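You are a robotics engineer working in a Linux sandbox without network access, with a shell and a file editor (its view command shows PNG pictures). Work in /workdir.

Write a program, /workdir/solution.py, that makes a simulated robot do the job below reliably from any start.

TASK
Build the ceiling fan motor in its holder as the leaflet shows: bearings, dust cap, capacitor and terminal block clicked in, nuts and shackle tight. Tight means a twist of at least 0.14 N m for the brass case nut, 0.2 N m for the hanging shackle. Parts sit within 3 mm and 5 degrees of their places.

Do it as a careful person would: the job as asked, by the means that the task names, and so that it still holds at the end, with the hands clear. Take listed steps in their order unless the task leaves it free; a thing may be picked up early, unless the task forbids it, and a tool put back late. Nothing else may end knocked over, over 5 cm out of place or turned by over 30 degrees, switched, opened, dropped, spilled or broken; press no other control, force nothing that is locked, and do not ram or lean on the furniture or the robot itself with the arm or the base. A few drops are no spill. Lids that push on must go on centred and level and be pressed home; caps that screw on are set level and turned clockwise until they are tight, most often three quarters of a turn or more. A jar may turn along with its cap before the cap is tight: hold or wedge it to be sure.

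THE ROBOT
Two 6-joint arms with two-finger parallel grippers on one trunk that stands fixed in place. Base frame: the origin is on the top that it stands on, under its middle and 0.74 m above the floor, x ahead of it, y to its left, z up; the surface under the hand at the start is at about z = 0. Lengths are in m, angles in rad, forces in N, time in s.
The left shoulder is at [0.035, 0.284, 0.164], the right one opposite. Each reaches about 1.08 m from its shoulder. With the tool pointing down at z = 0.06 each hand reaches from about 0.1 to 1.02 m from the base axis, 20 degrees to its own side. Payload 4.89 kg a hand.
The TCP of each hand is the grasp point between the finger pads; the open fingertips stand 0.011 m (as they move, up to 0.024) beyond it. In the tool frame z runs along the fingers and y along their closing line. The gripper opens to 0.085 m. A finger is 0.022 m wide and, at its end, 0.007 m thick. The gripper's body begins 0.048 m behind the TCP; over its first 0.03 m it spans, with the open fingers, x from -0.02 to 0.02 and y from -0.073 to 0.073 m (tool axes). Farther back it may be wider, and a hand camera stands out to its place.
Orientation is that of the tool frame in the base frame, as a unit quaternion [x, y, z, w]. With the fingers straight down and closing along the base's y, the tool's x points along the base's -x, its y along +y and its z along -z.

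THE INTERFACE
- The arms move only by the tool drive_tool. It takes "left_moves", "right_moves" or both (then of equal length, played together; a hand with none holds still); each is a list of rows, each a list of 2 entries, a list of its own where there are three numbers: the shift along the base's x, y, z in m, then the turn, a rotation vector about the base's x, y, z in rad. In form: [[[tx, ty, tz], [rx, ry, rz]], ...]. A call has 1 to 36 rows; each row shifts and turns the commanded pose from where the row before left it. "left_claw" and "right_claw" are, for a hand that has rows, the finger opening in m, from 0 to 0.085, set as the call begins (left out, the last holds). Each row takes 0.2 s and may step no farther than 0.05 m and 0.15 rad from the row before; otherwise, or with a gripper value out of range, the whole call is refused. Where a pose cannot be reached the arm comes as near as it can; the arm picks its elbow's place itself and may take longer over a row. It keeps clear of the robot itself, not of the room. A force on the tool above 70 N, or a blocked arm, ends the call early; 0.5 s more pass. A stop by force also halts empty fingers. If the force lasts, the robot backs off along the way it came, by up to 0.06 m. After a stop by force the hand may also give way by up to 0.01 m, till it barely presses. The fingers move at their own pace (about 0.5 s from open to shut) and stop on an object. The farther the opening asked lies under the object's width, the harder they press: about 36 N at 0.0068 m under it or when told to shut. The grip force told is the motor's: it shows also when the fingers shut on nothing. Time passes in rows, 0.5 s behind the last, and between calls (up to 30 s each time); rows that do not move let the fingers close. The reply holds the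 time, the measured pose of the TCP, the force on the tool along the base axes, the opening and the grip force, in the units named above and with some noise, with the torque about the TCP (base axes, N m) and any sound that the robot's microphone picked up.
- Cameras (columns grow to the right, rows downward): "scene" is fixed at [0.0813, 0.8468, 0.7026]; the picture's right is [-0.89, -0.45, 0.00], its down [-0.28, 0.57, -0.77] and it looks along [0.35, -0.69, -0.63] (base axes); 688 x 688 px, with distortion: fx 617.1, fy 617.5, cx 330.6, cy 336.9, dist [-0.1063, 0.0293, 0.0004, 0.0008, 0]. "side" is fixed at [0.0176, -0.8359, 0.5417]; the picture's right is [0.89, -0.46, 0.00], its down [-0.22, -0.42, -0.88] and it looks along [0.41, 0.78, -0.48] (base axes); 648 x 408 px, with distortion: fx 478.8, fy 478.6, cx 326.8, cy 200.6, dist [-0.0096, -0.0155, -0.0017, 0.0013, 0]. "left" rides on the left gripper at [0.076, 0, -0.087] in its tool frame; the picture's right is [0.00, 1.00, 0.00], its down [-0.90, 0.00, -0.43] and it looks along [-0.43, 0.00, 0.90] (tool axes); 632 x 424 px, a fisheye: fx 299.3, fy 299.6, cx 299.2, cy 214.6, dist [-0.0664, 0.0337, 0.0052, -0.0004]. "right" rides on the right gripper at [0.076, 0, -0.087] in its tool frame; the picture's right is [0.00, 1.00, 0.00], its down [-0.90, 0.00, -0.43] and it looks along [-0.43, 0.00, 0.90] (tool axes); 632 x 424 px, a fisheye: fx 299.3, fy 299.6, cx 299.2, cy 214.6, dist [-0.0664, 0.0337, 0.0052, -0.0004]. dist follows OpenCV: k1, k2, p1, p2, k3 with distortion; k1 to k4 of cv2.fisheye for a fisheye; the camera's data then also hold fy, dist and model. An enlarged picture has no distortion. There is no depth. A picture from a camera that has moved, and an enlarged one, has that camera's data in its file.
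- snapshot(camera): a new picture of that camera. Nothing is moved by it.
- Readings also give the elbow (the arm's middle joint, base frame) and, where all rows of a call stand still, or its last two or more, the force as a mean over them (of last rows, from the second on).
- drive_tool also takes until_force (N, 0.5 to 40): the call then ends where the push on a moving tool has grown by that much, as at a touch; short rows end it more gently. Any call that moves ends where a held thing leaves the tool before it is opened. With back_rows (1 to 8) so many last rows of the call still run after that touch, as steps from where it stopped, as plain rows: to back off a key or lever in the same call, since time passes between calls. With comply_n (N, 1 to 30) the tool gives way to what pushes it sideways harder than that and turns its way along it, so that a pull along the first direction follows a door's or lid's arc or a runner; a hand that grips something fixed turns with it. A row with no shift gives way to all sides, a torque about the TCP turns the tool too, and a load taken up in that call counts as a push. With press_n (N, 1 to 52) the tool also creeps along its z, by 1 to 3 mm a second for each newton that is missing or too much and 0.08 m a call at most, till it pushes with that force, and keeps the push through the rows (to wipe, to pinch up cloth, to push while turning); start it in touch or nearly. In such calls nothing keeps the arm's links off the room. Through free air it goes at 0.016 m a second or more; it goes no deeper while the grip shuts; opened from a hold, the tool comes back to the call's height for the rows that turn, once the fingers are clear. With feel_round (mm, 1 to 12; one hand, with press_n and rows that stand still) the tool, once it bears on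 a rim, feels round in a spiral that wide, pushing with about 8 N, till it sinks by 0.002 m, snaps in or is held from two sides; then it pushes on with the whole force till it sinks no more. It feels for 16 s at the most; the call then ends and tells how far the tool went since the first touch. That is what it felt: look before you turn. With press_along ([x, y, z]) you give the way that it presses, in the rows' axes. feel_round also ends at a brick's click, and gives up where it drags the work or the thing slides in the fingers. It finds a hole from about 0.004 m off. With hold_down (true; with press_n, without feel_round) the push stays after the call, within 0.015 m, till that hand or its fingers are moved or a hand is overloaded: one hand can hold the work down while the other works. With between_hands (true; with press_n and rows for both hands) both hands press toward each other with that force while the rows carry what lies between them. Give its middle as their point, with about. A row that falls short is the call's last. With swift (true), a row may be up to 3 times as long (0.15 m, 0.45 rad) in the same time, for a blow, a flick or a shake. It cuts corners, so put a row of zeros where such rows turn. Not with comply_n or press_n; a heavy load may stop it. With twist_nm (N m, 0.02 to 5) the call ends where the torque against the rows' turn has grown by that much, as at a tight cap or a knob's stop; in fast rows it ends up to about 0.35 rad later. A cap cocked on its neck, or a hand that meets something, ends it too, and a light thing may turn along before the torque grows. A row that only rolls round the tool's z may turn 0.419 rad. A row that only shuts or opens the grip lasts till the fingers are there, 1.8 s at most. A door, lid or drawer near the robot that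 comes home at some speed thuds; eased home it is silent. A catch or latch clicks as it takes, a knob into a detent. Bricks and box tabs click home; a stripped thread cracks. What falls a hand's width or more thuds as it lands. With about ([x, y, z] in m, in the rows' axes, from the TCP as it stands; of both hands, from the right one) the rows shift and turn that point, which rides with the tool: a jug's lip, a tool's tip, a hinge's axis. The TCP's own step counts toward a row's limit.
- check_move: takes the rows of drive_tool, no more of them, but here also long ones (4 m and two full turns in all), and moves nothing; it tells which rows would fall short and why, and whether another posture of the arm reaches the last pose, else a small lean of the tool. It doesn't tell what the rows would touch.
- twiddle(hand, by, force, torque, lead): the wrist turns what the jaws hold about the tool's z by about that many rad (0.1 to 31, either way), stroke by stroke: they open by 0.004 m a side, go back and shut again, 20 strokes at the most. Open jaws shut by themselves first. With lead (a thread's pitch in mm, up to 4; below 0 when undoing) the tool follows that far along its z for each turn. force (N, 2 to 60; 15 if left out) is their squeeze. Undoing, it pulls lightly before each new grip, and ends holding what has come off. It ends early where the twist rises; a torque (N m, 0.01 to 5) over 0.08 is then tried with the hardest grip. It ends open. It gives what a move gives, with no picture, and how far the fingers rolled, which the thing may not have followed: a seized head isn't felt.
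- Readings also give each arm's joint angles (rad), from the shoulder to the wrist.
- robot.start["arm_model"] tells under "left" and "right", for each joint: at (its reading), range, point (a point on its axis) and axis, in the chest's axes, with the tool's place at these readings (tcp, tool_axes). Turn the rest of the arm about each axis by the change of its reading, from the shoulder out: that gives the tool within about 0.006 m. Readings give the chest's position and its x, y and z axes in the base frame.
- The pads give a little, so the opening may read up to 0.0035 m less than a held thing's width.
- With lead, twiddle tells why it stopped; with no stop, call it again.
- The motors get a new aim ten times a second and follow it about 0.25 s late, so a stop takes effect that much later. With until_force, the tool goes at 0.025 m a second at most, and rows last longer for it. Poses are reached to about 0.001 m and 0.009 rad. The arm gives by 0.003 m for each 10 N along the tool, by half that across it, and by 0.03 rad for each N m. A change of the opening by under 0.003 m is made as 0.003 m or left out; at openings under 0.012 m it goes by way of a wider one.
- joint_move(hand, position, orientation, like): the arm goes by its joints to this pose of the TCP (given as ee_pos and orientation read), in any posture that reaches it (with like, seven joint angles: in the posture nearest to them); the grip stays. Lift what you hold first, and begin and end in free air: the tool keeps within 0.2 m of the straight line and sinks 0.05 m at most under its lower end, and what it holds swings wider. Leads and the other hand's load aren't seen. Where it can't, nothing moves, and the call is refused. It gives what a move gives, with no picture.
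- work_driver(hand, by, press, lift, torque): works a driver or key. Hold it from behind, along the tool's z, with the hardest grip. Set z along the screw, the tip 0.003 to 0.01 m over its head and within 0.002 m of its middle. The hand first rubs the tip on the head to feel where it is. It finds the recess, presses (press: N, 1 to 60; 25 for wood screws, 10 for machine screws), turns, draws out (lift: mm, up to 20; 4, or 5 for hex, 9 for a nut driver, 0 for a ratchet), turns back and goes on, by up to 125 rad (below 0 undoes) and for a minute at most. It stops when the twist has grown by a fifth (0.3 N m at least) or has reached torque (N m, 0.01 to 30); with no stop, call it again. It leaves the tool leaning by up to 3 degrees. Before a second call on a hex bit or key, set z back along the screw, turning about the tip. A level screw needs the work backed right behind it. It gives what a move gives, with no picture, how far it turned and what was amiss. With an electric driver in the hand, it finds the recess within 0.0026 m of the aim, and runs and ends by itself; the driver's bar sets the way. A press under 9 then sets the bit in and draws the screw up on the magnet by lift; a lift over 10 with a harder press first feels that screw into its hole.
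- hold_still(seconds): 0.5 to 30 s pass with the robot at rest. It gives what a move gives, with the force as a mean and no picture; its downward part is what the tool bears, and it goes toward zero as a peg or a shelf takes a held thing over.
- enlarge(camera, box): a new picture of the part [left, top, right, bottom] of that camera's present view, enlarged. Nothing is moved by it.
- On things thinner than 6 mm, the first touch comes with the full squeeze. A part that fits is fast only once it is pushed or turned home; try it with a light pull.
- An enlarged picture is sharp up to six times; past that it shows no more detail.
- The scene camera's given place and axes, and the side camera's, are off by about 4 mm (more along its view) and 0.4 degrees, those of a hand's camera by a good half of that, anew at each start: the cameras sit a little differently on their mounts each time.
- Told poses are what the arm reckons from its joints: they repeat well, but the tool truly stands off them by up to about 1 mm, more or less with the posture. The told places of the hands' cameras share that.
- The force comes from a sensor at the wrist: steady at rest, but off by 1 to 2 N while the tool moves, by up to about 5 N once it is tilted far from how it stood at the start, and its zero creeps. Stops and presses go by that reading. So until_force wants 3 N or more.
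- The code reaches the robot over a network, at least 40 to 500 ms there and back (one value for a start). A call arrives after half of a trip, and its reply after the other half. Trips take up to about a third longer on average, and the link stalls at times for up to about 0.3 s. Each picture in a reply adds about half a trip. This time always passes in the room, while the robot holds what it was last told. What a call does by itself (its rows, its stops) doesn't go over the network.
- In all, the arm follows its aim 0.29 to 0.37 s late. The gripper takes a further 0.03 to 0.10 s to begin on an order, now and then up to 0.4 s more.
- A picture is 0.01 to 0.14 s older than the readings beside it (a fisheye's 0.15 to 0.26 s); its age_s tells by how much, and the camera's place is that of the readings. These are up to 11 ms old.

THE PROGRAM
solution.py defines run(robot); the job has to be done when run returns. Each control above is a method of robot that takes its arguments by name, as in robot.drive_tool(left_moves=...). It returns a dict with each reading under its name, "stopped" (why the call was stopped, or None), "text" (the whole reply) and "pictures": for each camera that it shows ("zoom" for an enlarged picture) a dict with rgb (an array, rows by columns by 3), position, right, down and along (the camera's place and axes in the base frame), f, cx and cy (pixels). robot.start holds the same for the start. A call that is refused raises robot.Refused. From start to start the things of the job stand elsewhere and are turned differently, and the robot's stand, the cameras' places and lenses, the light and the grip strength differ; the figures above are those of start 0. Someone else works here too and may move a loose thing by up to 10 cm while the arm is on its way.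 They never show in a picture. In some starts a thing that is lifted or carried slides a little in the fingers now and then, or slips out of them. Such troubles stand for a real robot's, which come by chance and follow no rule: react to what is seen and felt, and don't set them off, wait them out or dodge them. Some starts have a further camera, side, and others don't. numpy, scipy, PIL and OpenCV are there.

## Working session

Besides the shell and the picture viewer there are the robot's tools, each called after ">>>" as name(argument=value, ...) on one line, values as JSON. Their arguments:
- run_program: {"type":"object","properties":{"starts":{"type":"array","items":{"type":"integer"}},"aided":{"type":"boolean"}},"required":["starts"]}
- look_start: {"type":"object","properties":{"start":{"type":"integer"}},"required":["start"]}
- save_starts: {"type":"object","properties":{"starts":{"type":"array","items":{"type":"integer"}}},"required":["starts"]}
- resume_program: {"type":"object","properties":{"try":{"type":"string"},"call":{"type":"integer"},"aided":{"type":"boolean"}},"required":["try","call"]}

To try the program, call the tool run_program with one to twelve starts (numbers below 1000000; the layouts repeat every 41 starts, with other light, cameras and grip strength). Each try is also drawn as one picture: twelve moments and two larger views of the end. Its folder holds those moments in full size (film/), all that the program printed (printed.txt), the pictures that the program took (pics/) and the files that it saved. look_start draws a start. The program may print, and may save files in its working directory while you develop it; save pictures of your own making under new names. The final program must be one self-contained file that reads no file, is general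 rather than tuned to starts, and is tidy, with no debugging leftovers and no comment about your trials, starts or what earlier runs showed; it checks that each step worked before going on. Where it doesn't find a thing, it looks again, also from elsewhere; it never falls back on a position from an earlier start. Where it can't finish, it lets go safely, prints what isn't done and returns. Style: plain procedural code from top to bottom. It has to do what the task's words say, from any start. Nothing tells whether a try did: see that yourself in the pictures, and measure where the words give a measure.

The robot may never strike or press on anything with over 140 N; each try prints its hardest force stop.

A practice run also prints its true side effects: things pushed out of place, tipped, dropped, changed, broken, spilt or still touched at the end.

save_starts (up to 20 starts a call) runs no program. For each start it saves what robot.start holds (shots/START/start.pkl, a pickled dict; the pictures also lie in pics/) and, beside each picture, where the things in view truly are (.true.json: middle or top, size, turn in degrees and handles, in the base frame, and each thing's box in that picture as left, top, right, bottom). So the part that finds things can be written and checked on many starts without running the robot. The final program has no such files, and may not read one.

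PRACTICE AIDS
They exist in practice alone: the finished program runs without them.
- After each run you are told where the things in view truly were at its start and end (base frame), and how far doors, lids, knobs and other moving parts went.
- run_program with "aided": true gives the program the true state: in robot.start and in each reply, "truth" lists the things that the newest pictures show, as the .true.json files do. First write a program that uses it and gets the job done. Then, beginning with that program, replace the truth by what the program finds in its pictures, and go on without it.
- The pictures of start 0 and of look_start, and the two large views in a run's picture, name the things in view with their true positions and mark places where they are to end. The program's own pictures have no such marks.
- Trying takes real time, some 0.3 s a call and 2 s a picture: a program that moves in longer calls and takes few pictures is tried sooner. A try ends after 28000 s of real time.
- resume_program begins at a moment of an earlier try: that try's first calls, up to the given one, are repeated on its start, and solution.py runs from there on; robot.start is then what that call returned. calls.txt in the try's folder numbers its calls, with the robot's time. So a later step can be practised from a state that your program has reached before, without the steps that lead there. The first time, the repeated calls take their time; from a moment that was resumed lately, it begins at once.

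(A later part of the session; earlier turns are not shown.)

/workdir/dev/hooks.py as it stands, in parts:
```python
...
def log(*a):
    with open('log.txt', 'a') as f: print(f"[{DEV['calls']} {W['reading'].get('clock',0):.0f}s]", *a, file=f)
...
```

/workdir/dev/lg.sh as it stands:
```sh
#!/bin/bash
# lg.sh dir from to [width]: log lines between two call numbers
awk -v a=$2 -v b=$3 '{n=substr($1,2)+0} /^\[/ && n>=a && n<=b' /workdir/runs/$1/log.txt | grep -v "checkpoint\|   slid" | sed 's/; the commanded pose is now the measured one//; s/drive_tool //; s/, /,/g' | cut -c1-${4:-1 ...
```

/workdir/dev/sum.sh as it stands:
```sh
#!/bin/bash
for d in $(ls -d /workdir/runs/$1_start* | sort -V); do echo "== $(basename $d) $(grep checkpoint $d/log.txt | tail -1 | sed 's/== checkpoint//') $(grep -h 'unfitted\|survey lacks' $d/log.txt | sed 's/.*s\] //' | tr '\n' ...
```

>>> run_program(starts=[0,3,5,6,8,9,10,11,15,16,17,42], aided=true)

```text
start 0: the program ran to its end; ended at 2879 s after 1121 calls; force stops 1, the hardest at 70 N; side effects: none; picture: runs/048_start0/film.png
truly, at the start (base frame, m): bright rotor ring middle [0.621, 0.421, 0.01], turned 5.0 degrees; rewound stator middle [0.441, -0.148, 0.082], turned -69.0 degrees; brass spacer middle [0.227, -0.244, 0.007], turned -83.0 degrees; small copper-brown cover middle [0.44, 0.23, 0.019], turned -90.0 degrees; case washer middle [0.438, -0.259, 0.021], turned -90.0 degrees; case washer middle [0.438, -0.305, 0.021], turned -90.0 degrees; case washer middle [0.438, -0.351, 0.021], turned -90.0 degrees; blue carrier plate middle [0.204, 0.397, 0.014], turned -13.0 degrees; black rubber sleeve middle [0.301, -0.342, 0.014], turned -51.0 degrees; copper-brown canopy middle [0.176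, 0.147, 0.034], turned 104.0 degrees; red-sealed bearing middle [0.184, -0.294, 0.005], turned 33.0 degrees; brass case nut middle [0.214, 0.016, 0.01], turned 49.0 degrees; brass case nut middle [0.238, -0.057, 0.01], turned 30.0 degrees; brass case nut middle [0.23, -0.382, 0.01], turned 114.0 degrees; blue-sealed bearing middle [0.261, -0.148, 0.006], turned -2.0 degrees; steel dust cap middle [0.548, -0.386, 0.006], turned 168.0 degrees
truly, at the end (base frame, m): bright rotor ring middle [0.366, 0.03, 0.044], turned -162.0 degrees; rewound stator middle [0.366, 0.03, 0.099], turned -35.0 degrees; brass spacer middle [0.366, 0.03, 0.067], turned 143.0 degrees; small copper-brown cover middle [0.366, 0.03, 0.063], turned 149.0 degrees; case washer middle [0.439, 0.029, 0.05], turned 173.0 degrees; case washer middle [0.331, 0.094, 0.05], turned 129.0 degrees; case washer middle [0.329, -0.033, 0.05], turned 47.0 degrees; blue carrier plate middle [0.366, 0.03, 0.108], turned -150.0 degrees; black rubber sleeve middle [0.366, 0.03, 0.135], turned 108.0 degrees; copper-brown canopy middle [0.366, 0.03, 0.128], turned -66.0 degrees; red-sealed bearing middle [0.366, 0.03, 0.026], turned 106.0 degrees; brass case nut middle [0.328, -0.033, 0.065], turned -170.0 degrees; brass case nut middle [0.33, 0.094, 0.065], turned 138.0 degrees; brass case nut middle [0.439, 0.029, 0.065], turned -129.0 degrees; blue-sealed bearing middle [0.366, 0.03, 0.08], turned 117.0 degrees; steel dust cap middle [0.366, 0.03, 0.082], turned 109.0 degrees

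start 3: the program ran to its end; ended at 2163 s after 969 calls; force stops 0; side effects: none; picture: runs/048_start3/film.png
truly, at the start (base frame, m): bright rotor ring middle [0.564, 0.387, 0.01], turned 50.0 degrees; rewound stator middle [0.436, -0.203, 0.082], turned -107.0 degrees; brass spacer middle [0.234, -0.273, 0.007], turned 39.0 degrees; small copper-brown cover middle [0.425, 0.176, 0.019], turned -94.0 degrees; case washer middle [0.404, -0.345, 0.021], turned -68.0 degrees; case washer middle [0.421, -0.388, 0.021], turned -68.0 degrees; case washer middle [0.439, -0.43, 0.021], turned -68.0 degrees; blue carrier plate middle [0.31, 0.378, 0.014], turned 90.0 degrees; black rubber sleeve middle [0.574, -0.282, 0.014], turned 176.0 degrees; copper-brown canopy middle [0.114, 0.095, 0.034], turned 40.0 degrees; red-sealed bearing middle [0.314, -0.153, 0.005], turned -13.0 degrees; brass case nut middle [0.24, -0.161, 0.01], turned 173.0 degrees; brass case nut middle [0.335, -0.206, 0.01], turned 156.0 degrees; brass case nut middle [0.399, -0.479, 0.022], turned -83.0 degrees; blue-sealed bearing middle [0.267, -0.305, 0.006], turned 126.0 degrees; steel dust cap middle [0.216, -0.06, 0.006], turned -51.0 degrees
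truly, at the end (base frame, m): bright rotor ring middle [0.364, -0.021, 0.044], turned 101.0 degrees; rewound stator middle [0.364, -0.021, 0.099], turned -41.0 degrees; brass spacer middle [0.364, -0.021, 0.067], turned -51.0 degrees; small copper-brown cover middle [0.364, -0.021, 0.063], turned 29.0 degrees; case washer middle [0.327, -0.084, 0.05], turned 59.0 degrees; case washer middle [0.437, -0.022, 0.05], turned -180.0 degrees; blue carrier plate middle [0.364, -0.021, 0.108], turned -46.0 degrees; black rubber sleeve middle [0.364, -0.021, 0.135], turned 166.0 degrees; copper-brown canopy middle [0.364, -0.021, 0.128], turned -103.0 degrees; red-sealed bearing middle [0.364, -0.021, 0.026], turned 135.0 degrees; brass case nut middle [0.327, -0.084, 0.065], turned -117.0 degrees; brass case nut middle [0.437, -0.022, 0.065], turned 4.0 degrees; brass case nut middle [0.328, 0.043, 0.065], turned -83.0 degrees; blue-sealed bearing middle [0.364, -0.021, 0.08], turned 147.0 degrees; steel dust cap middle [0.364, -0.021, 0.083], turned 143.0 degrees; white can capacitor middle [0.381, -0.039, 0.118], turned -39.0 degrees

start 5: the program ran to its end; ended at 2343 s after 1011 calls; force stops 0; side effects: none; picture: runs/048_start5/film.png
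truly, at the start (base frame, m): bright rotor ring middle [0.588, 0.284, 0.01], turned -86.0 degrees; rewound stator middle [0.167, -0.17, 0.078], turned 51.0 degrees; brass spacer middle [0.511, -0.494, 0.019], turned -15.0 degrees; small copper-brown cover middle [0.397, 0.121, 0.019], turned -92.0 degrees; case washer middle [0.464, -0.403, 0.021], turned -97.0 degrees; case washer middle [0.459, -0.449, 0.021], turned -97.0 degrees; case washer middle [0.454, -0.495, 0.021], turned -97.0 degrees; blue carrier plate middle [0.243, 0.17, 0.014], turned -60.0 degrees; black rubber sleeve middle [0.515, -0.562, 0.014], turned 108.0 degrees; copper-brown canopy middle [0.168, 0.039, 0.034], turned -7.0 degrees; red-sealed bearing middle [0.328, -0.297, 0.005], turned 105.0 degrees; brass case nut middle [0.25, -0.406, 0.01], turned 52.0 degrees; brass case nut middle [0.276, -0.293, 0.01], turned -178.0 degrees; brass case nut middle [0.576, -0.479, 0.01], turned -152.0 degrees; blue-sealed bearing middle [0.192, -0.514, 0.006], turned 44.0 degrees; steel dust cap middle [0.331, -0.409, 0.006], turned -66.0 degrees
truly, at the end (base frame, m): bright rotor ring middle [0.365, -0.12, 0.044], turned -34.0 degrees; rewound stator middle [0.365, -0.12, 0.099], turned 17.0 degrees; brass spacer middle [0.365, -0.12, 0.067], turned 27.0 degrees; small copper-brown cover middle [0.365, -0.12, 0.063], turned 29.0 degrees; case washer middle [0.439, -0.121, 0.05], turned 179.0 degrees; case washer middle [0.328, -0.182, 0.05], turned 62.0 degrees; case washer middle [0.331, -0.055, 0.05], turned -64.0 degrees; blue carrier plate middle [0.365, -0.12, 0.108], turned -95.0 degrees; black rubber sleeve middle [0.365, -0.12, 0.135], turned 132.0 degrees; copper-brown canopy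 middle [0.365, -0.121, 0.128], turned -179.0 degrees; red-sealed bearing middle [0.365, -0.12, 0.026], turned 142.0 degrees; brass case nut middle [0.33, -0.056, 0.065], turned -179.0 degrees; brass case nut middle [0.327, -0.182, 0.065], turned 160.0 degrees; brass case nut middle [0.438, -0.121, 0.065], turned -37.0 degrees; blue-sealed bearing middle [0.365, -0.12, 0.08], turned 125.0 degrees; steel dust cap middle [0.365, -0.121, 0.083], turned -131.0 degrees

start 6: the program ran to its end; ended at 2188 s after 934 calls; force stops 0; side effects: none; picture: runs/048_start6/film.png
truly, at the start (base frame, m): bright rotor ring middle [0.444, 0.241, 0.01], turned -177.0 degrees; rewound stator middle [0.402, -0.279, 0.082], turned -83.0 degrees; brass spacer middle [0.356, -0.584, 0.007], turned 108.0 degrees; small copper-brown cover middle [0.39, 0.08, 0.019], turned -90.0 degrees; case washer middle [0.35, -0.423, 0.021], turned -93.0 degrees; case washer middle [0.348, -0.469, 0.021], turned -93.0 degrees; case washer middle [0.345, -0.515, 0.021], turned -93.0 degrees; blue carrier plate middle [0.281, 0.263, 0.014], turned -82.0 degrees; black rubber sleeve middle [0.207, -0.388, 0.014], turned 153.0 degrees; copper-brown canopy middle [0.142, 0.07, 0.034], turned 79.0 degrees; red-sealed bearing middle [0.226, -0.244, 0.005], turned -8.0 degrees; brass case nut middle [0.198, -0.161, 0.01], turned -8.0 degrees; brass case nut middle [0.322, -0.342, 0.01], turned -58.0 degrees; brass case nut middle [0.279, -0.359, 0.01], turned -87.0 degrees; blue-sealed bearing middle [0.104, -0.026, 0.006], turned -45.0 degrees; steel dust cap middle [0.12, -0.239, 0.006], turned 129.0 degrees
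truly, at the end (base frame, m): bright rotor ring middle [0.315, -0.119, 0.044], turned -126.0 degrees; rewound stator middle [0.315, -0.119, 0.099], turned -128.0 degrees; brass spacer middle [0.315, -0.119, 0.067], turned 94.0 degrees; small copper-brown cover middle [0.315, -0.119, 0.063], turned -91.0 degrees; case washer middle [0.277, -0.182, 0.05], turned 62.0 degrees; case washer middle [0.28, -0.055, 0.05], turned 113.0 degrees; case washer middle [0.388, -0.121, 0.05], turned 173.0 degrees; blue carrier plate middle [0.315, -0.119, 0.108], turned 36.0 degrees; black rubber sleeve middle [0.315, -0.119, 0.135], turned 0.0 degrees; copper-brown canopy middle [0.315, -0.12, 0.128], turned -67.0 degrees; brass case nut middle [0.388, -0.121, 0.065], turned 7.0 degrees; brass case nut middle [0.28, -0.055, 0.065], turned 40.0 degrees; brass case nut middle [0.277, -0.182, 0.065], turned -78.0 degrees; blue-sealed bearing middle [0.315, -0.119, 0.08], turned 29.0 degrees; steel dust cap middle [0.315, -0.119, 0.082], turned 105.0 degrees; white can capacitor middle [0.335, -0.105, 0.118], turned 126.0 degrees

start 8: the program ran to its end; ended at 2158 s after 1012 calls; force stops 0; side effects: none; picture: runs/048_start8/film.png
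truly, at the start (base frame, m): bright rotor ring middle [0.42, 0.26, 0.01], turned 85.0 degrees; rewound stator middle [0.44, -0.299, 0.082], turned -84.0 degrees; brass spacer middle [0.243, -0.432, 0.007], turned 81.0 degrees; small copper-brown cover middle [0.419, 0.087, 0.019], turned -98.0 degrees; case washer middle [0.434, -0.407, 0.021], turned -88.0 degrees; case washer middle [0.435, -0.453, 0.021], turned -88.0 degrees; case washer middle [0.437, -0.499, 0.021], turned -88.0 degrees; blue carrier plate middle [0.241, 0.164, 0.014], turned -105.0 degrees; black rubber sleeve middle [0.183, -0.376, 0.026], turned -85.0 degrees; copper-brown canopy middle [0.193, 0.022, 0.034], turned 139.0 degrees; red-sealed bearing middle [0.181, -0.173, 0.005], turned -40.0 degrees; brass case nut middle [0.482, -0.212, 0.01], turned -7.0 degrees; brass case nut middle [0.216, -0.092, 0.014], turned -11.0 degrees; brass case nut middle [0.225, -0.246, 0.01], turned -167.0 degrees; blue-sealed bearing middle [0.193, -0.081, 0.006], turned 57.0 degrees; steel dust cap middle [0.182, -0.396, 0.006], turned -106.0 degrees
truly, at the end (base frame, m): bright rotor ring middle [0.365, -0.122, 0.044], turned 175.0 degrees; rewound stator middle [0.365, -0.122, 0.099], turned 136.0 degrees; brass spacer middle [0.365, -0.122, 0.067], turned -136.0 degrees; small copper-brown cover middle [0.365, -0.122, 0.063], turned -90.0 degrees; case washer middle [0.438, -0.122, 0.05], turned -10.0 degrees; case washer middle [0.329, -0.184, 0.05], turned 45.0 degrees; case washer middle [0.329, -0.058, 0.05], turned -55.0 degrees; blue carrier plate middle [0.365, -0.122, 0.108], turned 107.0 degrees; black rubber sleeve middle [0.364, -0.121, 0.135], turned 86.0 degrees; copper-brown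 canopy middle [0.365, -0.121, 0.128], turned -99.0 degrees; red-sealed bearing middle [0.365, -0.121, 0.026], turned 155.0 degrees; brass case nut middle [0.438, -0.122, 0.065], turned 4.0 degrees; brass case nut middle [0.329, -0.058, 0.065], turned 128.0 degrees; brass case nut middle [0.328, -0.185, 0.065], turned 33.0 degrees; blue-sealed bearing middle [0.365, -0.122, 0.08], turned -108.0 degrees; steel dust cap middle [0.365, -0.122, 0.083], turned -96.0 degrees

start 9: the program ran to its end; ended at 2729 s after 1178 calls; force stops 0; side effects: none; picture: runs/048_start9/film.png
truly, at the start (base frame, m): bright rotor ring middle [0.551, 0.431, 0.01], turned 164.0 degrees; rewound stator middle [0.408, -0.129, 0.082], turned -88.0 degrees; brass spacer middle [0.419, -0.044, 0.007], turned -78.0 degrees; small copper-brown cover middle [0.39, 0.23, 0.019], turned -90.0 degrees; case washer middle [0.388, -0.246, 0.021], turned -90.0 degrees; case washer middle [0.388, -0.292, 0.021], turned -90.0 degrees; case washer middle [0.388, -0.338, 0.021], turned -90.0 degrees; blue carrier plate middle [0.341, 0.406, 0.014], turned -100.0 degrees; black rubber sleeve middle [0.296, -0.25, 0.009], turned 99.0 degrees; copper-brown canopy middle [0.23, 0.273, 0.034], turned 92.0 degrees; red-sealed bearing middle [0.11, -0.001, 0.005], turned 149.0 degrees; brass case nut middle [0.561, -0.244, 0.01], turned 34.0 degrees; brass case nut middle [0.415, -0.403, 0.01], turned 92.0 degrees; brass case nut middle [0.216, -0.371, 0.01], turned 55.0 degrees; blue-sealed bearing middle [0.515, -0.271, 0.006], turned 136.0 degrees; steel dust cap middle [0.103, -0.072, 0.006], turned -28.0 degrees
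truly, at the end (base frame, m): bright rotor ring middle [0.315, 0.03, 0.044], turned -145.0 degrees; rewound stator middle [0.315, 0.03, 0.099], turned -179.0 degrees; brass spacer middle [0.315, 0.03, 0.067], turned -31.0 degrees; small copper-brown cover middle [0.315, 0.03, 0.063], turned -91.0 degrees; case washer middle [0.28, 0.095, 0.05], turned -86.0 degrees; case washer middle [0.277, -0.032, 0.05], turned 80.0 degrees; case washer middle [0.388, 0.028, 0.05], turned -11.0 degrees; blue carrier plate middle [0.315, 0.03, 0.108], turned 73.0 degrees; black rubber sleeve middle [0.316, 0.03, 0.135], turned 46.0 degrees; copper-brown canopy middle [0.315, 0.03, 0.128], turned -139.0 degrees; red-sealed bearing middle [0.315, 0.03, 0.026], turned 43.0 degrees; brass case nut middle [0.28, 0.094, 0.065], turned 157.0 degrees; brass case nut middle [0.388, 0.028, 0.065], turned -32.0 degrees; brass case nut middle [0.277, -0.032, 0.065], turned -86.0 degrees; blue-sealed bearing middle [0.315, 0.03, 0.08], turned -74.0 degrees; steel dust cap middle [0.315, 0.03, 0.082], turned 75.0 degrees

start 10: the program ran to its end; ended at 2670 s after 1001 calls; force stops 0; side effects: none; picture: runs/048_start10/film.png
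truly, at the start (base frame, m): bright rotor ring middle [0.545, 0.374, 0.01], turned 106.0 degrees; rewound stator middle [0.383, -0.182, 0.082], turned -85.0 degrees; brass spacer middle [0.194, -0.153, 0.007], turned 0.0 degrees; small copper-brown cover middle [0.355, 0.215, 0.019], turned -95.0 degrees; case washer middle [0.374, -0.307, 0.021], turned -92.0 degrees; case washer middle [0.373, -0.353, 0.021], turned -92.0 degrees; case washer middle [0.371, -0.399, 0.021], turned -92.0 degrees; blue carrier plate middle [0.155, 0.188, 0.014], turned 12.0 degrees; black rubber sleeve middle [0.196, -0.187, 0.014], turned -88.0 degrees; copper-brown canopy middle [0.148, -0.03, 0.034], turned -58.0 degrees; red-sealed bearing middle [0.374, -0.494, 0.005], turned 126.0 degrees; brass case nut middle [0.144, -0.148, 0.022], turned 40.0 degrees; brass case nut middle [0.453, -0.361, 0.01], turned -25.0 degrees; brass case nut middle [0.286, -0.25, 0.01], turned 125.0 degrees; blue-sealed bearing middle [0.568, -0.282, 0.006], turned -151.0 degrees; steel dust cap middle [0.127, -0.154, 0.006], turned -139.0 degrees
truly, at the end (base frame, m): bright rotor ring middle [0.314, -0.019, 0.044], turned 145.0 degrees; rewound stator middle [0.315, -0.019, 0.099], turned -47.0 degrees; brass spacer middle [0.314, -0.019, 0.067], turned -55.0 degrees; small copper-brown cover middle [0.314, -0.019, 0.063], turned 29.0 degrees; case washer middle [0.387, -0.019, 0.05], turned 179.0 degrees; case washer middle [0.278, -0.082, 0.05], turned 58.0 degrees; case washer middle [0.278, 0.045, 0.05], turned -61.0 degrees; blue carrier plate middle [0.315, -0.019, 0.108], turned 168.0 degrees; black rubber sleeve middle [0.315, -0.019, 0.135], turned -4.0 degrees; copper-brown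 canopy middle [0.315, -0.019, 0.128], turned 164.0 degrees; red-sealed bearing middle [0.314, -0.019, 0.026], turned -166.0 degrees; brass case nut middle [0.277, -0.082, 0.065], turned -72.0 degrees; brass case nut middle [0.278, 0.045, 0.065], turned -66.0 degrees; brass case nut middle [0.387, -0.019, 0.065], turned -119.0 degrees; blue-sealed bearing middle [0.314, -0.019, 0.08], turned 37.0 degrees; steel dust cap middle [0.314, -0.019, 0.083], turned -56.0 degrees

start 11: the program ran to its end; ended at 2477 s after 1014 calls; force stops 0; side effects: none; picture: runs/048_start11/film.png
truly, at the start (base frame, m): bright rotor ring middle [0.502, 0.369, 0.01], turned -1.0 degrees; rewound stator middle [0.447, -0.206, 0.082], turned -81.0 degrees; brass spacer middle [0.313, -0.344, 0.007], turned 33.0 degrees; small copper-brown cover middle [0.43, 0.182, 0.019], turned -90.0 degrees; case washer middle [0.439, -0.32, 0.021], turned -89.0 degrees; case washer middle [0.44, -0.366, 0.021], turned -89.0 degrees; case washer middle [0.441, -0.412, 0.021], turned -89.0 degrees; blue carrier plate middle [0.219, 0.334, 0.014], turned 26.0 degrees; black rubber sleeve middle [0.251, -0.451, 0.014], turned -119.0 degrees; copper-brown canopy middle [0.275, 0.152, 0.034], turned -89.0 degrees; red-sealed bearing middle [0.485, -0.023, 0.005], turned 33.0 degrees; brass case nut middle [0.356, -0.336, 0.01], turned -174.0 degrees; brass case nut middle [0.354, -0.393, 0.01], turned 160.0 degrees; brass case nut middle [0.556, -0.383, 0.01], turned -109.0 degrees; blue-sealed bearing middle [0.483, -0.081, 0.006], turned 180.0 degrees; steel dust cap middle [0.186, -0.081, 0.006], turned 43.0 degrees
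truly, at the end (base frame, m): bright rotor ring middle [0.366, -0.018, 0.044], turned 45.0 degrees; rewound stator middle [0.366, -0.018, 0.099], turned -106.0 degrees; brass spacer middle [0.366, -0.018, 0.067], turned -87.0 degrees; small copper-brown cover middle [0.366, -0.018, 0.063], turned 149.0 degrees; case washer middle [0.329, -0.081, 0.05], turned 61.0 degrees; case washer middle [0.33, 0.045, 0.05], turned -58.0 degrees; case washer middle [0.439, -0.019, 0.05], turned 170.0 degrees; blue carrier plate middle [0.366, -0.018, 0.108], turned -80.0 degrees; black rubber sleeve middle [0.366, -0.019, 0.135], turned 112.0 degrees; copper-brown canopy middle [0.366, -0.019, 0.128], turned 54.0 degrees; red-sealed bearing middle [0.366, -0.019, 0.026], turned 84.0 degrees; brass case nut middle [0.439, -0.019, 0.065], turned 3.0 degrees; brass case nut middle [0.33, 0.045, 0.065], turned 89.0 degrees; brass case nut middle [0.328, -0.081, 0.065], turned 10.0 degrees; blue-sealed bearing middle [0.366, -0.018, 0.08], turned -3.0 degrees; steel dust cap middle [0.366, -0.018, 0.083], turned 118.0 degrees

start 15: the program ran to its end; ended at 2367 s after 1050 calls; force stops 0; side effects: none; picture: runs/048_start15/film.png
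truly, at the start (base frame, m): bright rotor ring middle [0.391, 0.263, 0.01], turned 93.0 degrees; rewound stator middle [0.461, -0.311, 0.082], turned -86.0 degrees; brass spacer middle [0.414, -0.561, 0.007], turned -86.0 degrees; small copper-brown cover middle [0.431, 0.071, 0.019], turned -88.0 degrees; case washer middle [0.438, -0.409, 0.021], turned -90.0 degrees; case washer middle [0.438, -0.455, 0.021], turned -90.0 degrees; case washer middle [0.438, -0.501, 0.021], turned -90.0 degrees; blue carrier plate middle [0.243, 0.142, 0.014], turned -40.0 degrees; black rubber sleeve middle [0.562, -0.42, 0.014], turned -84.0 degrees; copper-brown canopy middle [0.214, 0.021, 0.034], turned 0.0 degrees; red-sealed bearing middle [0.2, -0.154, 0.005], turned -56.0 degrees; brass case nut middle [0.207, -0.157, 0.02], turned -170.0 degrees; brass case nut middle [0.507, -0.201, 0.01], turned -87.0 degrees; brass case nut middle [0.218, -0.207, 0.01], turned 82.0 degrees; blue-sealed bearing middle [0.133, -0.301, 0.006], turned 175.0 degrees; steel dust cap middle [0.26, -0.399, 0.006], turned 8.0 degrees
truly, at the end (base frame, m): bright rotor ring middle [0.366, -0.121, 0.044], turned 129.0 degrees; rewound stator middle [0.366, -0.121, 0.099], turned -172.0 degrees; brass spacer middle [0.366, -0.121, 0.067], turned -150.0 degrees; small copper-brown cover middle [0.366, -0.121, 0.063], turned 149.0 degrees; case washer middle [0.439, -0.121, 0.05], turned 157.0 degrees; case washer middle [0.328, -0.183, 0.05], turned -115.0 degrees; case washer middle [0.33, -0.056, 0.05], turned 157.0 degrees; blue carrier plate middle [0.366, -0.121, 0.108], turned 137.0 degrees; black rubber sleeve middle [0.366, -0.121, 0.135], turned 77.0 degrees; copper-brown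 canopy middle [0.366, -0.121, 0.128], turned 162.0 degrees; red-sealed bearing middle [0.366, -0.121, 0.026], turned 17.0 degrees; brass case nut middle [0.439, -0.122, 0.065], turned -179.0 degrees; brass case nut middle [0.33, -0.057, 0.065], turned 139.0 degrees; brass case nut middle [0.328, -0.183, 0.065], turned -80.0 degrees; steel dust cap middle [0.366, -0.121, 0.082], turned 29.0 degrees; white can capacitor middle [0.348, -0.104, 0.118], turned 110.0 degrees

start 16: the program ran to its end; ended at 2308 s after 976 calls; force stops 0; side effects: none; picture: runs/048_start16/film.png
truly, at the start (base frame, m): bright rotor ring middle [0.526, 0.368, 0.01], turned -166.0 degrees; rewound stator middle [0.418, -0.186, 0.082], turned -79.0 degrees; brass spacer middle [0.553, -0.357, 0.007], turned -38.0 degrees; small copper-brown cover middle [0.44, 0.18, 0.019], turned -90.0 degrees; case washer middle [0.407, -0.306, 0.021], turned -92.0 degrees; case washer middle [0.406, -0.352, 0.021], turned -92.0 degrees; case washer middle [0.404, -0.398, 0.021], turned -92.0 degrees; blue carrier plate middle [0.185, 0.302, 0.014], turned -133.0 degrees; black rubber sleeve middle [0.317, -0.492, 0.014], turned -126.0 degrees; copper-brown canopy middle [0.172, 0.099, 0.034], turned 167.0 degrees; red-sealed bearing middle [0.453, -0.493, 0.005], turned 32.0 degrees; brass case nut middle [0.244, -0.066, 0.01], turned 153.0 degrees; brass case nut middle [0.313, -0.153, 0.01], turned 159.0 degrees; brass case nut middle [0.197, -0.126, 0.01], turned 20.0 degrees; blue-sealed bearing middle [0.191, -0.22, 0.006], turned -22.0 degrees; steel dust cap middle [0.238, -0.458, 0.006], turned 150.0 degrees
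truly, at the end (base frame, m): bright rotor ring middle [0.366, -0.019, 0.044], turned -107.0 degrees; rewound stator middle [0.366, -0.02, 0.099], turned -150.0 degrees; brass spacer middle [0.366, -0.019, 0.067], turned 54.0 degrees; small copper-brown cover middle [0.366, -0.02, 0.063], turned 29.0 degrees; case washer middle [0.438, -0.021, 0.05], turned -159.0 degrees; case washer middle [0.328, -0.081, 0.05], turned 55.0 degrees; case washer middle [0.33, 0.045, 0.05], turned -69.0 degrees; blue carrier plate middle [0.366, -0.02, 0.108], turned 62.0 degrees; black rubber sleeve middle [0.366, -0.02, 0.135], turned 152.0 degrees; copper-brown canopy middle [0.366, -0.02, 0.128], turned -59.0 degrees; red-sealed bearing middle [0.365, -0.019, 0.026], turned 67.0 degrees; brass case nut middle [0.33, 0.045, 0.065], turned -83.0 degrees; brass case nut middle [0.328, -0.082, 0.065], turned -161.0 degrees; brass case nut middle [0.438, -0.021, 0.065], turned -109.0 degrees; blue-sealed bearing middle [0.366, -0.02, 0.08], turned -4.0 degrees; steel dust cap middle [0.366, -0.02, 0.083], turned 142.0 degrees

start 17: the program ran to its end; ended at 2195 s after 1024 calls; force stops 0; side effects: none; picture: runs/048_start17/film.png
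truly, at the start (base frame, m): bright rotor ring middle [0.631, 0.383, 0.01], turned -170.0 degrees; rewound stator middle [0.187, -0.143, 0.078], turned -131.0 degrees; brass spacer middle [0.313, -0.237, 0.007], turned -4.0 degrees; small copper-brown cover middle [0.393, 0.228, 0.019], turned -83.0 degrees; case washer middle [0.438, -0.259, 0.021], turned -90.0 degrees; case washer middle [0.438, -0.305, 0.021], turned -90.0 degrees; case washer middle [0.438, -0.351, 0.021], turned -90.0 degrees; blue carrier plate middle [0.214, 0.345, 0.014], turned 172.0 degrees; black rubber sleeve middle [0.5, -0.408, 0.009], turned 2.0 degrees; copper-brown canopy middle [0.193, 0.166, 0.034], turned -34.0 degrees; red-sealed bearing middle [0.314, -0.12, 0.005], turned -158.0 degrees; brass case nut middle [0.525, -0.321, 0.01], turned 49.0 degrees; brass case nut middle [0.477, -0.078, 0.01], turned 70.0 degrees; brass case nut middle [0.275, -0.314, 0.01], turned -145.0 degrees; blue-sealed bearing middle [0.262, -0.366, 0.006], turned 78.0 degrees; steel dust cap middle [0.156, -0.312, 0.006], turned 153.0 degrees
truly, at the end (base frame, m): bright rotor ring middle [0.365, 0.031, 0.044], turned 76.0 degrees; rewound stator middle [0.365, 0.031, 0.099], turned 179.0 degrees; brass spacer middle [0.365, 0.031, 0.067], turned -134.0 degrees; small copper-brown cover middle [0.366, 0.031, 0.063], turned -91.0 degrees; case washer middle [0.439, 0.03, 0.05], turned 3.0 degrees; case washer middle [0.328, -0.032, 0.05], turned 64.0 degrees; case washer middle [0.33, 0.094, 0.05], turned 126.0 degrees; blue carrier plate middle [0.365, 0.031, 0.108], turned -23.0 degrees; black rubber sleeve middle [0.365, 0.03, 0.135], turned 147.0 degrees; copper-brown canopy middle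 [0.365, 0.03, 0.128], turned -169.0 degrees; red-sealed bearing middle [0.365, 0.031, 0.026], turned -138.0 degrees; brass case nut middle [0.438, 0.03, 0.065], turned -41.0 degrees; brass case nut middle [0.327, -0.032, 0.065], turned 177.0 degrees; brass case nut middle [0.33, 0.095, 0.065], turned -121.0 degrees; blue-sealed bearing middle [0.366, 0.031, 0.08], turned 46.0 degrees; steel dust cap middle [0.366, 0.031, 0.082], turned 128.0 degrees

start 42: the program ran to its end; ended at 2667 s after 1139 calls; force stops 0; side effects: none; picture: runs/048_start42/film.png
truly, at the start (base frame, m): bright rotor ring middle [0.311, 0.355, 0.01], turned 80.0 degrees; rewound stator middle [0.46, -0.209, 0.082], turned -96.0 degrees; brass spacer middle [0.339, -0.334, 0.01], turned 85.0 degrees; small copper-brown cover middle [0.417, 0.178, 0.019], turned -93.0 degrees; case washer middle [0.427, -0.308, 0.021], turned -89.0 degrees; case washer middle [0.428, -0.354, 0.021], turned -89.0 degrees; case washer middle [0.428, -0.4, 0.021], turned -89.0 degrees; blue carrier plate middle [0.138, -0.017, 0.014], turned 60.0 degrees; black rubber sleeve middle [0.556, -0.421, 0.014], turned 17.0 degrees; copper-brown canopy middle [0.252, 0.205, 0.034], turned 52.0 degrees; red-sealed bearing middle [0.28, -0.309, 0.005], turned 6.0 degrees; brass case nut middle [0.552, -0.324, 0.01], turned -178.0 degrees; brass case nut middle [0.379, -0.471, 0.01], turned -30.0 degrees; brass case nut middle [0.229, -0.309, 0.01], turned 137.0 degrees; blue-sealed bearing middle [0.168, -0.118, 0.006], turned -73.0 degrees; steel dust cap middle [0.487, -0.489, 0.006], turned -68.0 degrees
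truly, at the end (base frame, m): bright rotor ring middle [0.366, -0.02, 0.044], turned -49.0 degrees; rewound stator middle [0.367, -0.02, 0.099], turned -98.0 degrees; brass spacer middle [0.366, -0.02, 0.067], turned -139.0 degrees; small copper-brown cover middle [0.367, -0.02, 0.063], turned 149.0 degrees; case washer middle [0.439, -0.021, 0.05], turned 146.0 degrees; case washer middle [0.329, -0.083, 0.05], turned -129.0 degrees; case washer middle [0.331, 0.044, 0.05], turned 109.0 degrees; blue carrier plate middle [0.367, -0.02, 0.108], turned -9.0 degrees; black rubber sleeve middle [0.367, -0.02, 0.135], turned 18.0 degrees; copper-brown canopy middle [0.367, -0.02, 0.128], turned -135.0 degrees; red-sealed bearing middle [0.366, -0.02, 0.026], turned -175.0 degrees; brass case nut middle [0.329, -0.083, 0.065], turned 159.0 degrees; brass case nut middle [0.33, 0.044, 0.065], turned -138.0 degrees; brass case nut middle [0.439, -0.021, 0.065], turned 35.0 degrees; steel dust cap middle [0.367, -0.02, 0.083], turned -64.0 degrees; white can capacitor middle [0.391, -0.023, 0.118], turned -37.0 degrees
```

```bash
cd /workdir; dev/sum.sh 048; for d in $(ls -d runs/048_start* | sort -V); do echo -n "$(basename $d) snaps $(grep -c 'heard: snap' $d/log.txt) "; awk '/rolled/{if($6>m)m=$6; f=1} /sight nut/{if(f)printf "nut %.2f ",m; m=0; f=0} /\] twist/{t[n++]=$4} END{printf " shackle n=%d last %s %s %s\n", n, t[n-3],t[n-2],t[n-1]}' $d/log.txt; done
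```

```text
== 048_start0 [1119 2867s]  shackle real 3207s cpu 109s survey lacks [] unfitted ['terminal block']  pops 0 thuds 0
[294] right hand stopped on its way: None; [782] terminal block has slid in fingers; [810] terminal block has slid in fingers; [838] terminal block has slid in fingers; [884] terminal block has slid in fingers; [917] terminal block has slid in fingers; [927] GAVE UP terminal block terminal block has slid in fing; 

== 048_start3 [967 2152s]  shackle real 2658s cpu 80s survey lacks [] unfitted []  pops 0 thuds 0

== 048_start5 [1009 2332s]  shackle real 2885s cpu 85s survey lacks [] unfitted []  pops 0 thuds 0

== 048_start6 [932 2178s]  shackle real 2689s cpu 85s survey lacks [] unfitted []  pops 0 thuds 0

== 048_start8 [1010 2148s]  shackle real 2591s cpu 101s survey lacks [] unfitted ['capacitor']  pops 0 thuds 0
[514] nut has been moved; [734] dust cap does not sit in its place; [820] no clear way for left hand; [824] no clear way for left hand; [828] no clear way for left hand; [852] no clear way for left hand; [856] no clear way for left hand; [856] GAVE UP capacitor no clear way for left hand; 

== 048_start9 [1176 2717s]  shackle real 3113s cpu 98s survey lacks [] unfitted []  pops 0 thuds 1
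[79] red bearing has been moved; [201] right : held thing left tool; commanded pose is now me; [231] right : held thing left tool; commanded pose is now me; [603] nut cannot be stood up; 

== 048_start10 [999 2658s]  shackle real 3001s cpu 86s survey lacks [] unfitted []  pops 0 thuds 0
[145] fingers missed spacer; 

== 048_start11 [1012 2465s]  shackle real 2991s cpu 83s survey lacks [] unfitted []  pops 0 thuds 0

== 048_start15 [1048 2357s]  shackle real 2791s cpu 93s survey lacks [] unfitted []  pops 0 thuds 1
[833] right : held thing left tool; commanded pose is now me; [953] shackle has slid in fingers; 

== 048_start16 [974 2297s]  shackle real 2839s cpu 80s survey lacks [] unfitted []  pops 0 thuds 0
[867] right : held thing left tool; commanded pose is now me; 

== 048_start17 [1022 2184s]  shackle real 2714s cpu 87s survey lacks [] unfitted []  pops 0 thuds 1
[801] left : held thing left tool; commanded pose is now mea; [916] shackle has left fingers; 

== 048_start42 [1137 2656s]  shackle real 3097s cpu 103s survey lacks [] unfitted []  pops 0 thuds 1
[222] left : held thing left tool; commanded pose is now mea; [475] nut has left fingers; [647] nut has been moved; [696] nut has left fingers; 

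048_start0 snaps 4 nut 0.23 nut 0.17 nut 0.20  shackle n=15 last 0.23 0.3 0.31
048_start3 snaps 5 nut 0.26 nut 0.27 nut 0.22  shackle n=16 last 0.27 0.31 0.29
048_start5 snaps 5 nut 0.18 nut 0.17 nut 0.17  shackle n=16 last 0.28 0.26 0.36
048_start6 snaps 5 nut 0.17 nut 0.17 nut 0.19  shackle n=15 last 0.28 0.28 0.31
048_start8 snaps 4 nut 0.26 nut 0.25 nut 0.11  shackle n=18 last 0.27 0.29 0.32
048_start9 snaps 5 nut 0.16 nut 0.18 nut 0.17  shackle n=19 last 0.09 0.37 0.4
048_start10 snaps 5 nut 0.18 nut 0.22 nut 0.20  shackle n=16 last 0.26 0.29 0.34
048_start11 snaps 5 nut 0.19 nut 0.14 nut 0.20  shackle n=16 last 0.27 0.31 0.35
048_start15 snaps 5 nut 0.18 nut 0.22 nut 0.23  shackle n=19 last 0.27 0.29 0.33
048_start16 snaps 5 nut 0.21 nut 0.20 nut 0.18  shackle n=16 last 0.26 0.3 0.28
048_start17 snaps 5 nut 0.15 nut 0.17 nut 0.19  shackle n=16 last 0.25 0.28 0.31
048_start42 snaps 5 nut 0.21 nut 0.18 nut 0.19  shackle n=16 last 0.26 0.33 0.31
```

```bash
cd /workdir && cat > dev/nutyaw.py <<'E'
import sys,re,numpy as np
for d in sys.argv[1:]:
    L=open(f'/workdir/runs/{d}/log.txt').read().split('\n'); rows=[]
    print(d,'grip',next(l for l in L if 'gripped' in l).split()[9])
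    for l in L:
        if 'nutyaw' in l: a=l.split('nutyaw ')[1].split(); rows.append((float(a[0]),float(a[2]),a[4]=='True'))
        if 'sight nut' in l and rows:
            y=-np.degrees(np.unwrap(np.radians([r[0] for r in rows]))); y-=y[0]
            print('  ',' '.join(f"{v:.0f}:{'S' if r[2] else int(r[1]*100)}" for v,r in zip(y,rows))); rows=[]
E
python3 dev/nutyaw.py 048_start9 048_start11 048_start0 048_start3 048_start42
```

```text
048_start9 grip 27.6
   0:S 12:14 11:9 17:17 21:15 21:12 22:15 23:10 23:S 24:15 25:18 26:13 26:14 27:14 27:12 27:S 27:S 29:15 29:18 30:15 31:16 32:14
   0:6 -174:6 -22:6 -165:8 -132:S -122:22 -120:18 -120:19 -119:19 -118:16 -117:17 -116:S -115:S
   0:6 127:6 -30:6 -85:S -76:11 -66:16 -62:16 -62:5 -62:15 -50:6 -39:13 -29:16 -29:13 -28:19 -27:15 -27:14 -26:18 -26:9 -25:16 -24:15 -24:17 -23:19 -23:14 -22:19 -22:10 -22:20 -21:12 -21:16
048_start11 grip 35.7
   0:S 13:13 24:14 28:14 28:9 28:11 29:14 30:7 30:S 31:13 31:7 31:5 32:16 32:11 33:20
   0:S 15:8 29:7 43:7 52:S 62:8 73:11 81:16 81:6 82:13 82:13 83:S 84:S 85:S 85:S 86:S 86:S 87:S 88:13 88:15 89:16 90:13 91:15 91:11 92:16
   0:S 7:22 10:S 11:S
048_start0 grip 36.2
   0:S 14:S 24:14 24:9 26:12 27:10 27:S 28:11 28:11 29:14 29:8 30:24
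   0:S 12:6 26:5 40:5 46:S 53:6 66:10 76:S 77:S 77:S 78:S 78:S 78:S 79:S 80:13 80:13 81:12 82:17 84:14 84:8 85:16 86:7 86:15 87:11 87:S 87:11
   0:S 9:17 9:12 9:20 20:4 31:10 42:15 44:11 44:14 45:13 45:10
048_start3 grip 37.1
   0:6 149:7 224:7 298:6 448:7 548:7 622:7 662:S 673:14 674:15 676:25 677:15 687:30
   0:6 -49:7 66:6 -64:7 50:7 34:6 149:7 248:S 262:11 276:9 289:11 325:19 325:S 327:S 327:S 327:S 327:S 328:S 328:S 328:S 329:S 329:19 330:31
   0:10 126:10 253:8 379:7 506:8 632:7 759:9 885:9 1011:8 1137:8 1264:7 1390:9 1409:6 1300:S 1307:14 1318:24 1324:26 1324:15 1325:26 1325:19 1326:28 1327:20 1327:22 1338:16
048_start42 grip 27.6
   0:S 4:10 5:10 11:14 12:S 13:12 13:13 14:16 15:13 15:12 16:12 17:15 17:13 18:22
   0:S 14:4 23:4 36:4 64:10 66:S 67:12 68:12 69:14 69:8 70:14 70:6 71:14 71:12 72:S 72:17
   0:S 13:7 19:12 19:9 21:S 22:15 22:13 22:14 23:9 23:15 24:10 24:18
```

```bash
cd /workdir && grep -n "force\b.*70\|stops so far" runs/048_start0/log.txt | cut -c1-420 | head -3; dev/lg.sh 048_start0 284 298 170; grep -h "in hand\|  slid p\|plan \|TROUBLE\|move \|set down" runs/048_start0/log.txt | awk '{n=substr($1,2)+0} n>745 && n<930' | cut -c1-120 | sed 's/, /,/g'
```

```text
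492:[890 2300s]    drive_tool {} -> ['stops so far: 1, the hardest at 70 N', 'stopped in row 7 (right hand): the force on the tool passed its limit at 70 N (the readings are from after the stop); the commanded pose is now the measured one'] [589.1, -313.1, 60.3] F [3.0, -1.6, 0.6] M [-0.06, 0.1, 0.35] w 0.03
525:[954 2476s]    drive_tool {'press_n': 18, 'press_along': [0, 0, -1]} -> ['heard: snap', 'stops so far: 1, the hardest at 70 N'] [398.5, 31.1, 158.2] F [0.9, 1.3, 16.6] M [0.15, 0.15, -0.04] w 0.0175
526:[955 2478s]    drive_tool {'press_n': 32, 'press_along': [0, 0, -1]} -> ['stops so far: 1, the hardest at 70 N'] [398.8, 31.4, 158.0] F [-1.4, 3.0, 31.1] M [0.19, 0.36, -0.08] w 0.0152
[286 744s] inspect nut -> nut p091 0.74 [230.0,-380.9,9.8] moved 0.4 tilt 90.0 true-est [-0.0,-1.1,0.2]
[286 744s] located nut 91 0.74 [230.0,-380.9,9.8] 90.0
[286 744s] move nut ['right',0,-30] 1.42 [620.0,-305.0,0.0]
[289 757s] hover nut p093 [0.7 0.7] here [0.5,-0.3,0.0] [0.1,0.1,-0.2] best [0.5,-0.3,0.0]
[291 763s] gripped [-0.1,0.1,0.1] width 19.9 19.8 36.1 [-0.3 -0.8  2.7]
[294 767s] TROUBLE the right hand stopped on its way: None
[296 770s] in hand p094 0.74 0.72 1 [-0.1,0.1,-0.0] [-0.0,0.0,0.0]
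[298 776s] set down 0.0
[753 1906s] move terminal block ['right',0,0] 1.04 [590.0,-275.0,0.0]
[760 1921s] in hand p160 0.54 0.61 1 [-0.5,0.0,-0.4] [-0.0,0.0,0.0]
[760 1921s]   slid p160 0.54 0.62 1 [-1.9,0.1,2.4] [-0.3,1.2,0.2]
[762 1928s] set down 0.3
[768 1940s] plan ['right',0,-30] 2.18 -0.0
[782 1981s] in hand p166 0.34 0.42 1 [-0.4,0.3,-0.2] [-0.0,-0.0,0.1]
[782 1981s]   slid p166 0.34 0.64 1 [2.7,0.3,1.8] [0.1,25.9,0.5]
[782 1981s] TROUBLE the terminal block has slid in the fingers
[787 1998s] in hand p167 0.09 0.09 0 [-0.1,-0.1,-0.0] [-0.0,0.0,0.0]
[787 1998s]   slid p167 0.09 0.31 0 [-4.8,-0.1,0.4] [-0.0,-29.3,0.4]
[790 2007s] set down -1.0
[796 2018s] plan ['right',0,-30] 2.17 -0.0
[810 2064s] in hand p173 0.31 0.44 1 [-0.4,0.0,-0.3] [0.0,-0.0,-0.0]
[810 2064s]   slid p173 0.31 0.65 1 [-0.3,0.1,6.3] [0.2,24.4,0.0]
[810 2064s] TROUBLE the terminal block has slid in the fingers
[815 2081s] in hand p174 0.15 0.17 0 [-0.2,-0.2,-0.1] [-0.0,-0.0,-0.0]
[815 2081s]   slid p174 0.15 0.29 0 [-4.4,-0.4,-0.0] [-0.0,-28.3,0.0]
[818 2090s] set down -3.3
[824 2101s] plan ['right',0,-30] 2.17 -0.0
[838 2147s] in hand p180 0.31 0.44 1 [0.3,0.4,0.2] [-0.0,-0.0,0.0]
[838 2147s]   slid p180 0.31 0.65 1 [1.0,0.5,6.1] [0.1,24.7,0.1]
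[838 2147s] TROUBLE the terminal block has slid in the fingers
[843 2164s] in hand p181 0.12 0.14 0 [-0.1,0.1,-0.1] [0.0,-0.0,-0.0]
[843 2164s]   slid p181 0.12 0.3 0 [-4.2,-0.1,-0.4] [0.1,-28.9,0.1]
[846 2174s] set down -2.8
[870 2238s] plan ['right',1,-30] 2.17 -0.0
[884 2279s] in hand p195 0.42 0.43 1 [-0.2,0.1,-0.1] [0.0,-0.0,-0.0]
[884 2279s]   slid p195 0.42 0.64 1 [0.0,0.3,6.5] [0.2,24.3,0.0]
[884 2279s] TROUBLE the terminal block has slid in the fingers
[889 2296s] in hand p196 0.15 0.14 0 [-0.2,0.0,-0.1] [0.0,-0.0,-0.0]
[889 2296s]   slid p196 0.15 0.29 0 [3.2,-0.3,0.4] [-0.0,22.5,-0.2]
[904 2332s] plan ['right',1,-30] 2.16 -0.0
[917 2372s] in hand p205 0.22 0.24 0 [0.2,0.1,0.1] [-0.0,0.0,0.0]
[917 2372s]   slid p205 0.22 0.39 0 [-1.5,0.0,3.9] [-0.2,27.7,0.3]
[917 2372s] TROUBLE the terminal block has slid in the fingers
[922 2389s] in hand p206 -0.0 -0.0 0 [0.6,-0.0,0.4] [-0.1,0.0,0.1]
[922 2389s]   slid p206 -0.0 0.18 0 [-1.4,0.0,-2.9] [0.1,-4.1,-0.1]
[925 2396s] set down 4.3
```

```bash
cd /workdir && dev/lg.sh 048_start8 810 830 170; dev/lg.sh 048_start8 715 740 170;  dev/lg.sh 048_start10 135 150 150; grep "move nut\|located nut\|TROUBLE" runs/048_start9/log.txt | awk '{n=substr($1,2)+0} n>490 && n<640' | cut -c1-100
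```

```text
[812 1738s] in hand p182 0.66 0.67 1 [-0.2,0.2,-0.2] [0.0,-0.0,0.0]
[814 1743s] set down 0.6
[820 1750s] inspect capacitor -> capacitor p183 0.85 [544.5,250.3,12.6] moved 0.6 tilt 90.0 
[820 1750s] located capacitor 183 0.85 [544.5,250.3,12.6] 90.0
[820 1750s] plan ['left',0,50] 1.68 -165.0
[820 1750s] TROUBLE no clear way for the left hand
[824 1755s] inspect capacitor -> capacitor p185 0.86 [545.4,250.2,12.5] moved 0.9 tilt 90.0 
[824 1755s] located capacitor 185 0.86 [545.4,250.2,12.5] 90.0
[824 1755s] plan ['left',0,50] 1.51 180.0
[824 1755s] TROUBLE no clear way for the left hand
[828 1759s] inspect capacitor -> capacitor p187 0.86 [545.7,250.3,12.6] moved 0.3 tilt 90.0 
[828 1759s] located capacitor 187 0.86 [545.7,250.3,12.6] 90.0
[828 1759s] plan ['left',0,50] 1.42 180.0
[828 1759s] TROUBLE no clear way for the left hand
[715 1524s] in hand p158 0.72 0.78 2 [0.5,0.0,0.4] [0.0,-0.0,0.0]
[718 1537s] slid to 76.4 [0.5 1.5 0.9]
[719 1539s]    {'right_claw': 0.058} -> ['heard: snap'] [368.2,-118.3,101.2] F [0.3,1.0,-0.1] M [-0.09,0.09,0.11] w 0.0581
[719 1539s] press pose [np.float32(-2.0),np.float32(-2.0),np.float32(-2.0),np.float32(-2.0),np.float32(-2.0),np.float32(-2.0),np.float32(-2.0),np.float32(-2.0),np.float32
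[723 1547s] press touch 1.0
[724 1549s]    {'press_n': 18,'press_along': [0,0,-1]} -> [] [373.2,-115.4,112.6] F [-2.4,-0.4,20.7] M [-0.23,0.33,0.14] w 0.0261
[725 1551s]    {'press_n': 32,'press_along': [0,0,-1]} -> [] [373.2,-115.5,112.4] F [-1.1,1.3,30.3] M [-0.23,0.37,0.13] w 0.0264
[726 1554s]    {'press_n': 32,'press_along': [0,0,-1]} -> [] [373.3,-115.6,112.4] F [-1.2,1.0,33.3] M [-0.24,0.44,0.1] w 0.0264
[726 1554s] pressed [1.1,0.4,0.2]
[729 1557s] height after press 1.0 True
[734 1561s] sight dust cap p159 0.79 [1.2,-0.9,2.8] [-0.4,0.1,-0.1]
[734 1561s]     true-est [-0.9,0.2,-1.3]
[734 1561s] TROUBLE the dust cap does not sit in its place
[738 1566s] sight dust cap p161 0.81 [1.2,-1.7,0.4] [0.4,0.1,0.2]
[738 1566s]     true-est [-0.9,1.0,1.1]
[738 1566s] second look home
[135 371s] sight stator p045 0.64 [0.1,0.3,-0.9] [-0.1,0.3,-0.2]
[135 371s]     true-est [-0.5,0.6,0.2]
[139 377s] inspect spacer -> spacer p047 0.88 [194.2,-154.0,7.0] moved 0.4 tilt 0.0 true-est [-0.2,1.0,-0.0]
[139 377s] located spacer 47 0.88 [194.2,-154.0,7.0] 0.0
[139 377s] move spacer ['right',0,0] 1.17 [545.0,-380.0,0.0]
[141 385s] hover spacer p049 [0.88 0.88] here [-0.0,-0.1,0.0] [0.0,0.0,-0.0] best [-0.0,-0.1,0.0]
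[143 391s] gripped [-0.4,0.2,-0.3] width 0.0 21.4 31.6 [-1.6 -0.5 -0.3]
[145 395s] TROUBLE the fingers missed the spacer
[511 1235s] located nut 130 0.74 [561.6, -244.7, 9.8] 90.0
[511 1235s] move nut ['right', 0, -40] 1.2 [605.0, -305.0, 0.0]
[527 1274s] located nut 134 0.73 [604.7, -305.0, 14.0] 0.0
[527 1274s] move nut ['right', 0, -10] 0.86 [605.0, -305.0, 0.0]
[543 1311s] located nut 138 0.73 [604.5, -305.5, 14.0] 0.0
[543 1311s] move nut ['right', 0, -10] 0.86 [605.0, -305.0, 0.0]
[559 1349s] located nut 142 0.73 [604.4, -305.3, 14.0] 0.0
[559 1349s] move nut ['right', 0, -10] 0.86 [605.0, -305.0, 0.0]
[575 1387s] located nut 146 0.73 [604.8, -305.2, 14.0] 0.0
[575 1387s] move nut ['right', 0, -10] 0.86 [605.0, -305.0, 0.0]
[591 1425s] located nut 150 0.73 [604.6, -305.2, 14.0] 0.0
[591 1425s] move nut ['right', 0, -10] 0.86 [605.0, -305.0, 0.0]
[603 1458s] TROUBLE the nut cannot be stood up
[609 1468s] located nut 154 0.74 [604.4, -305.5, 14.0] 0.0
```

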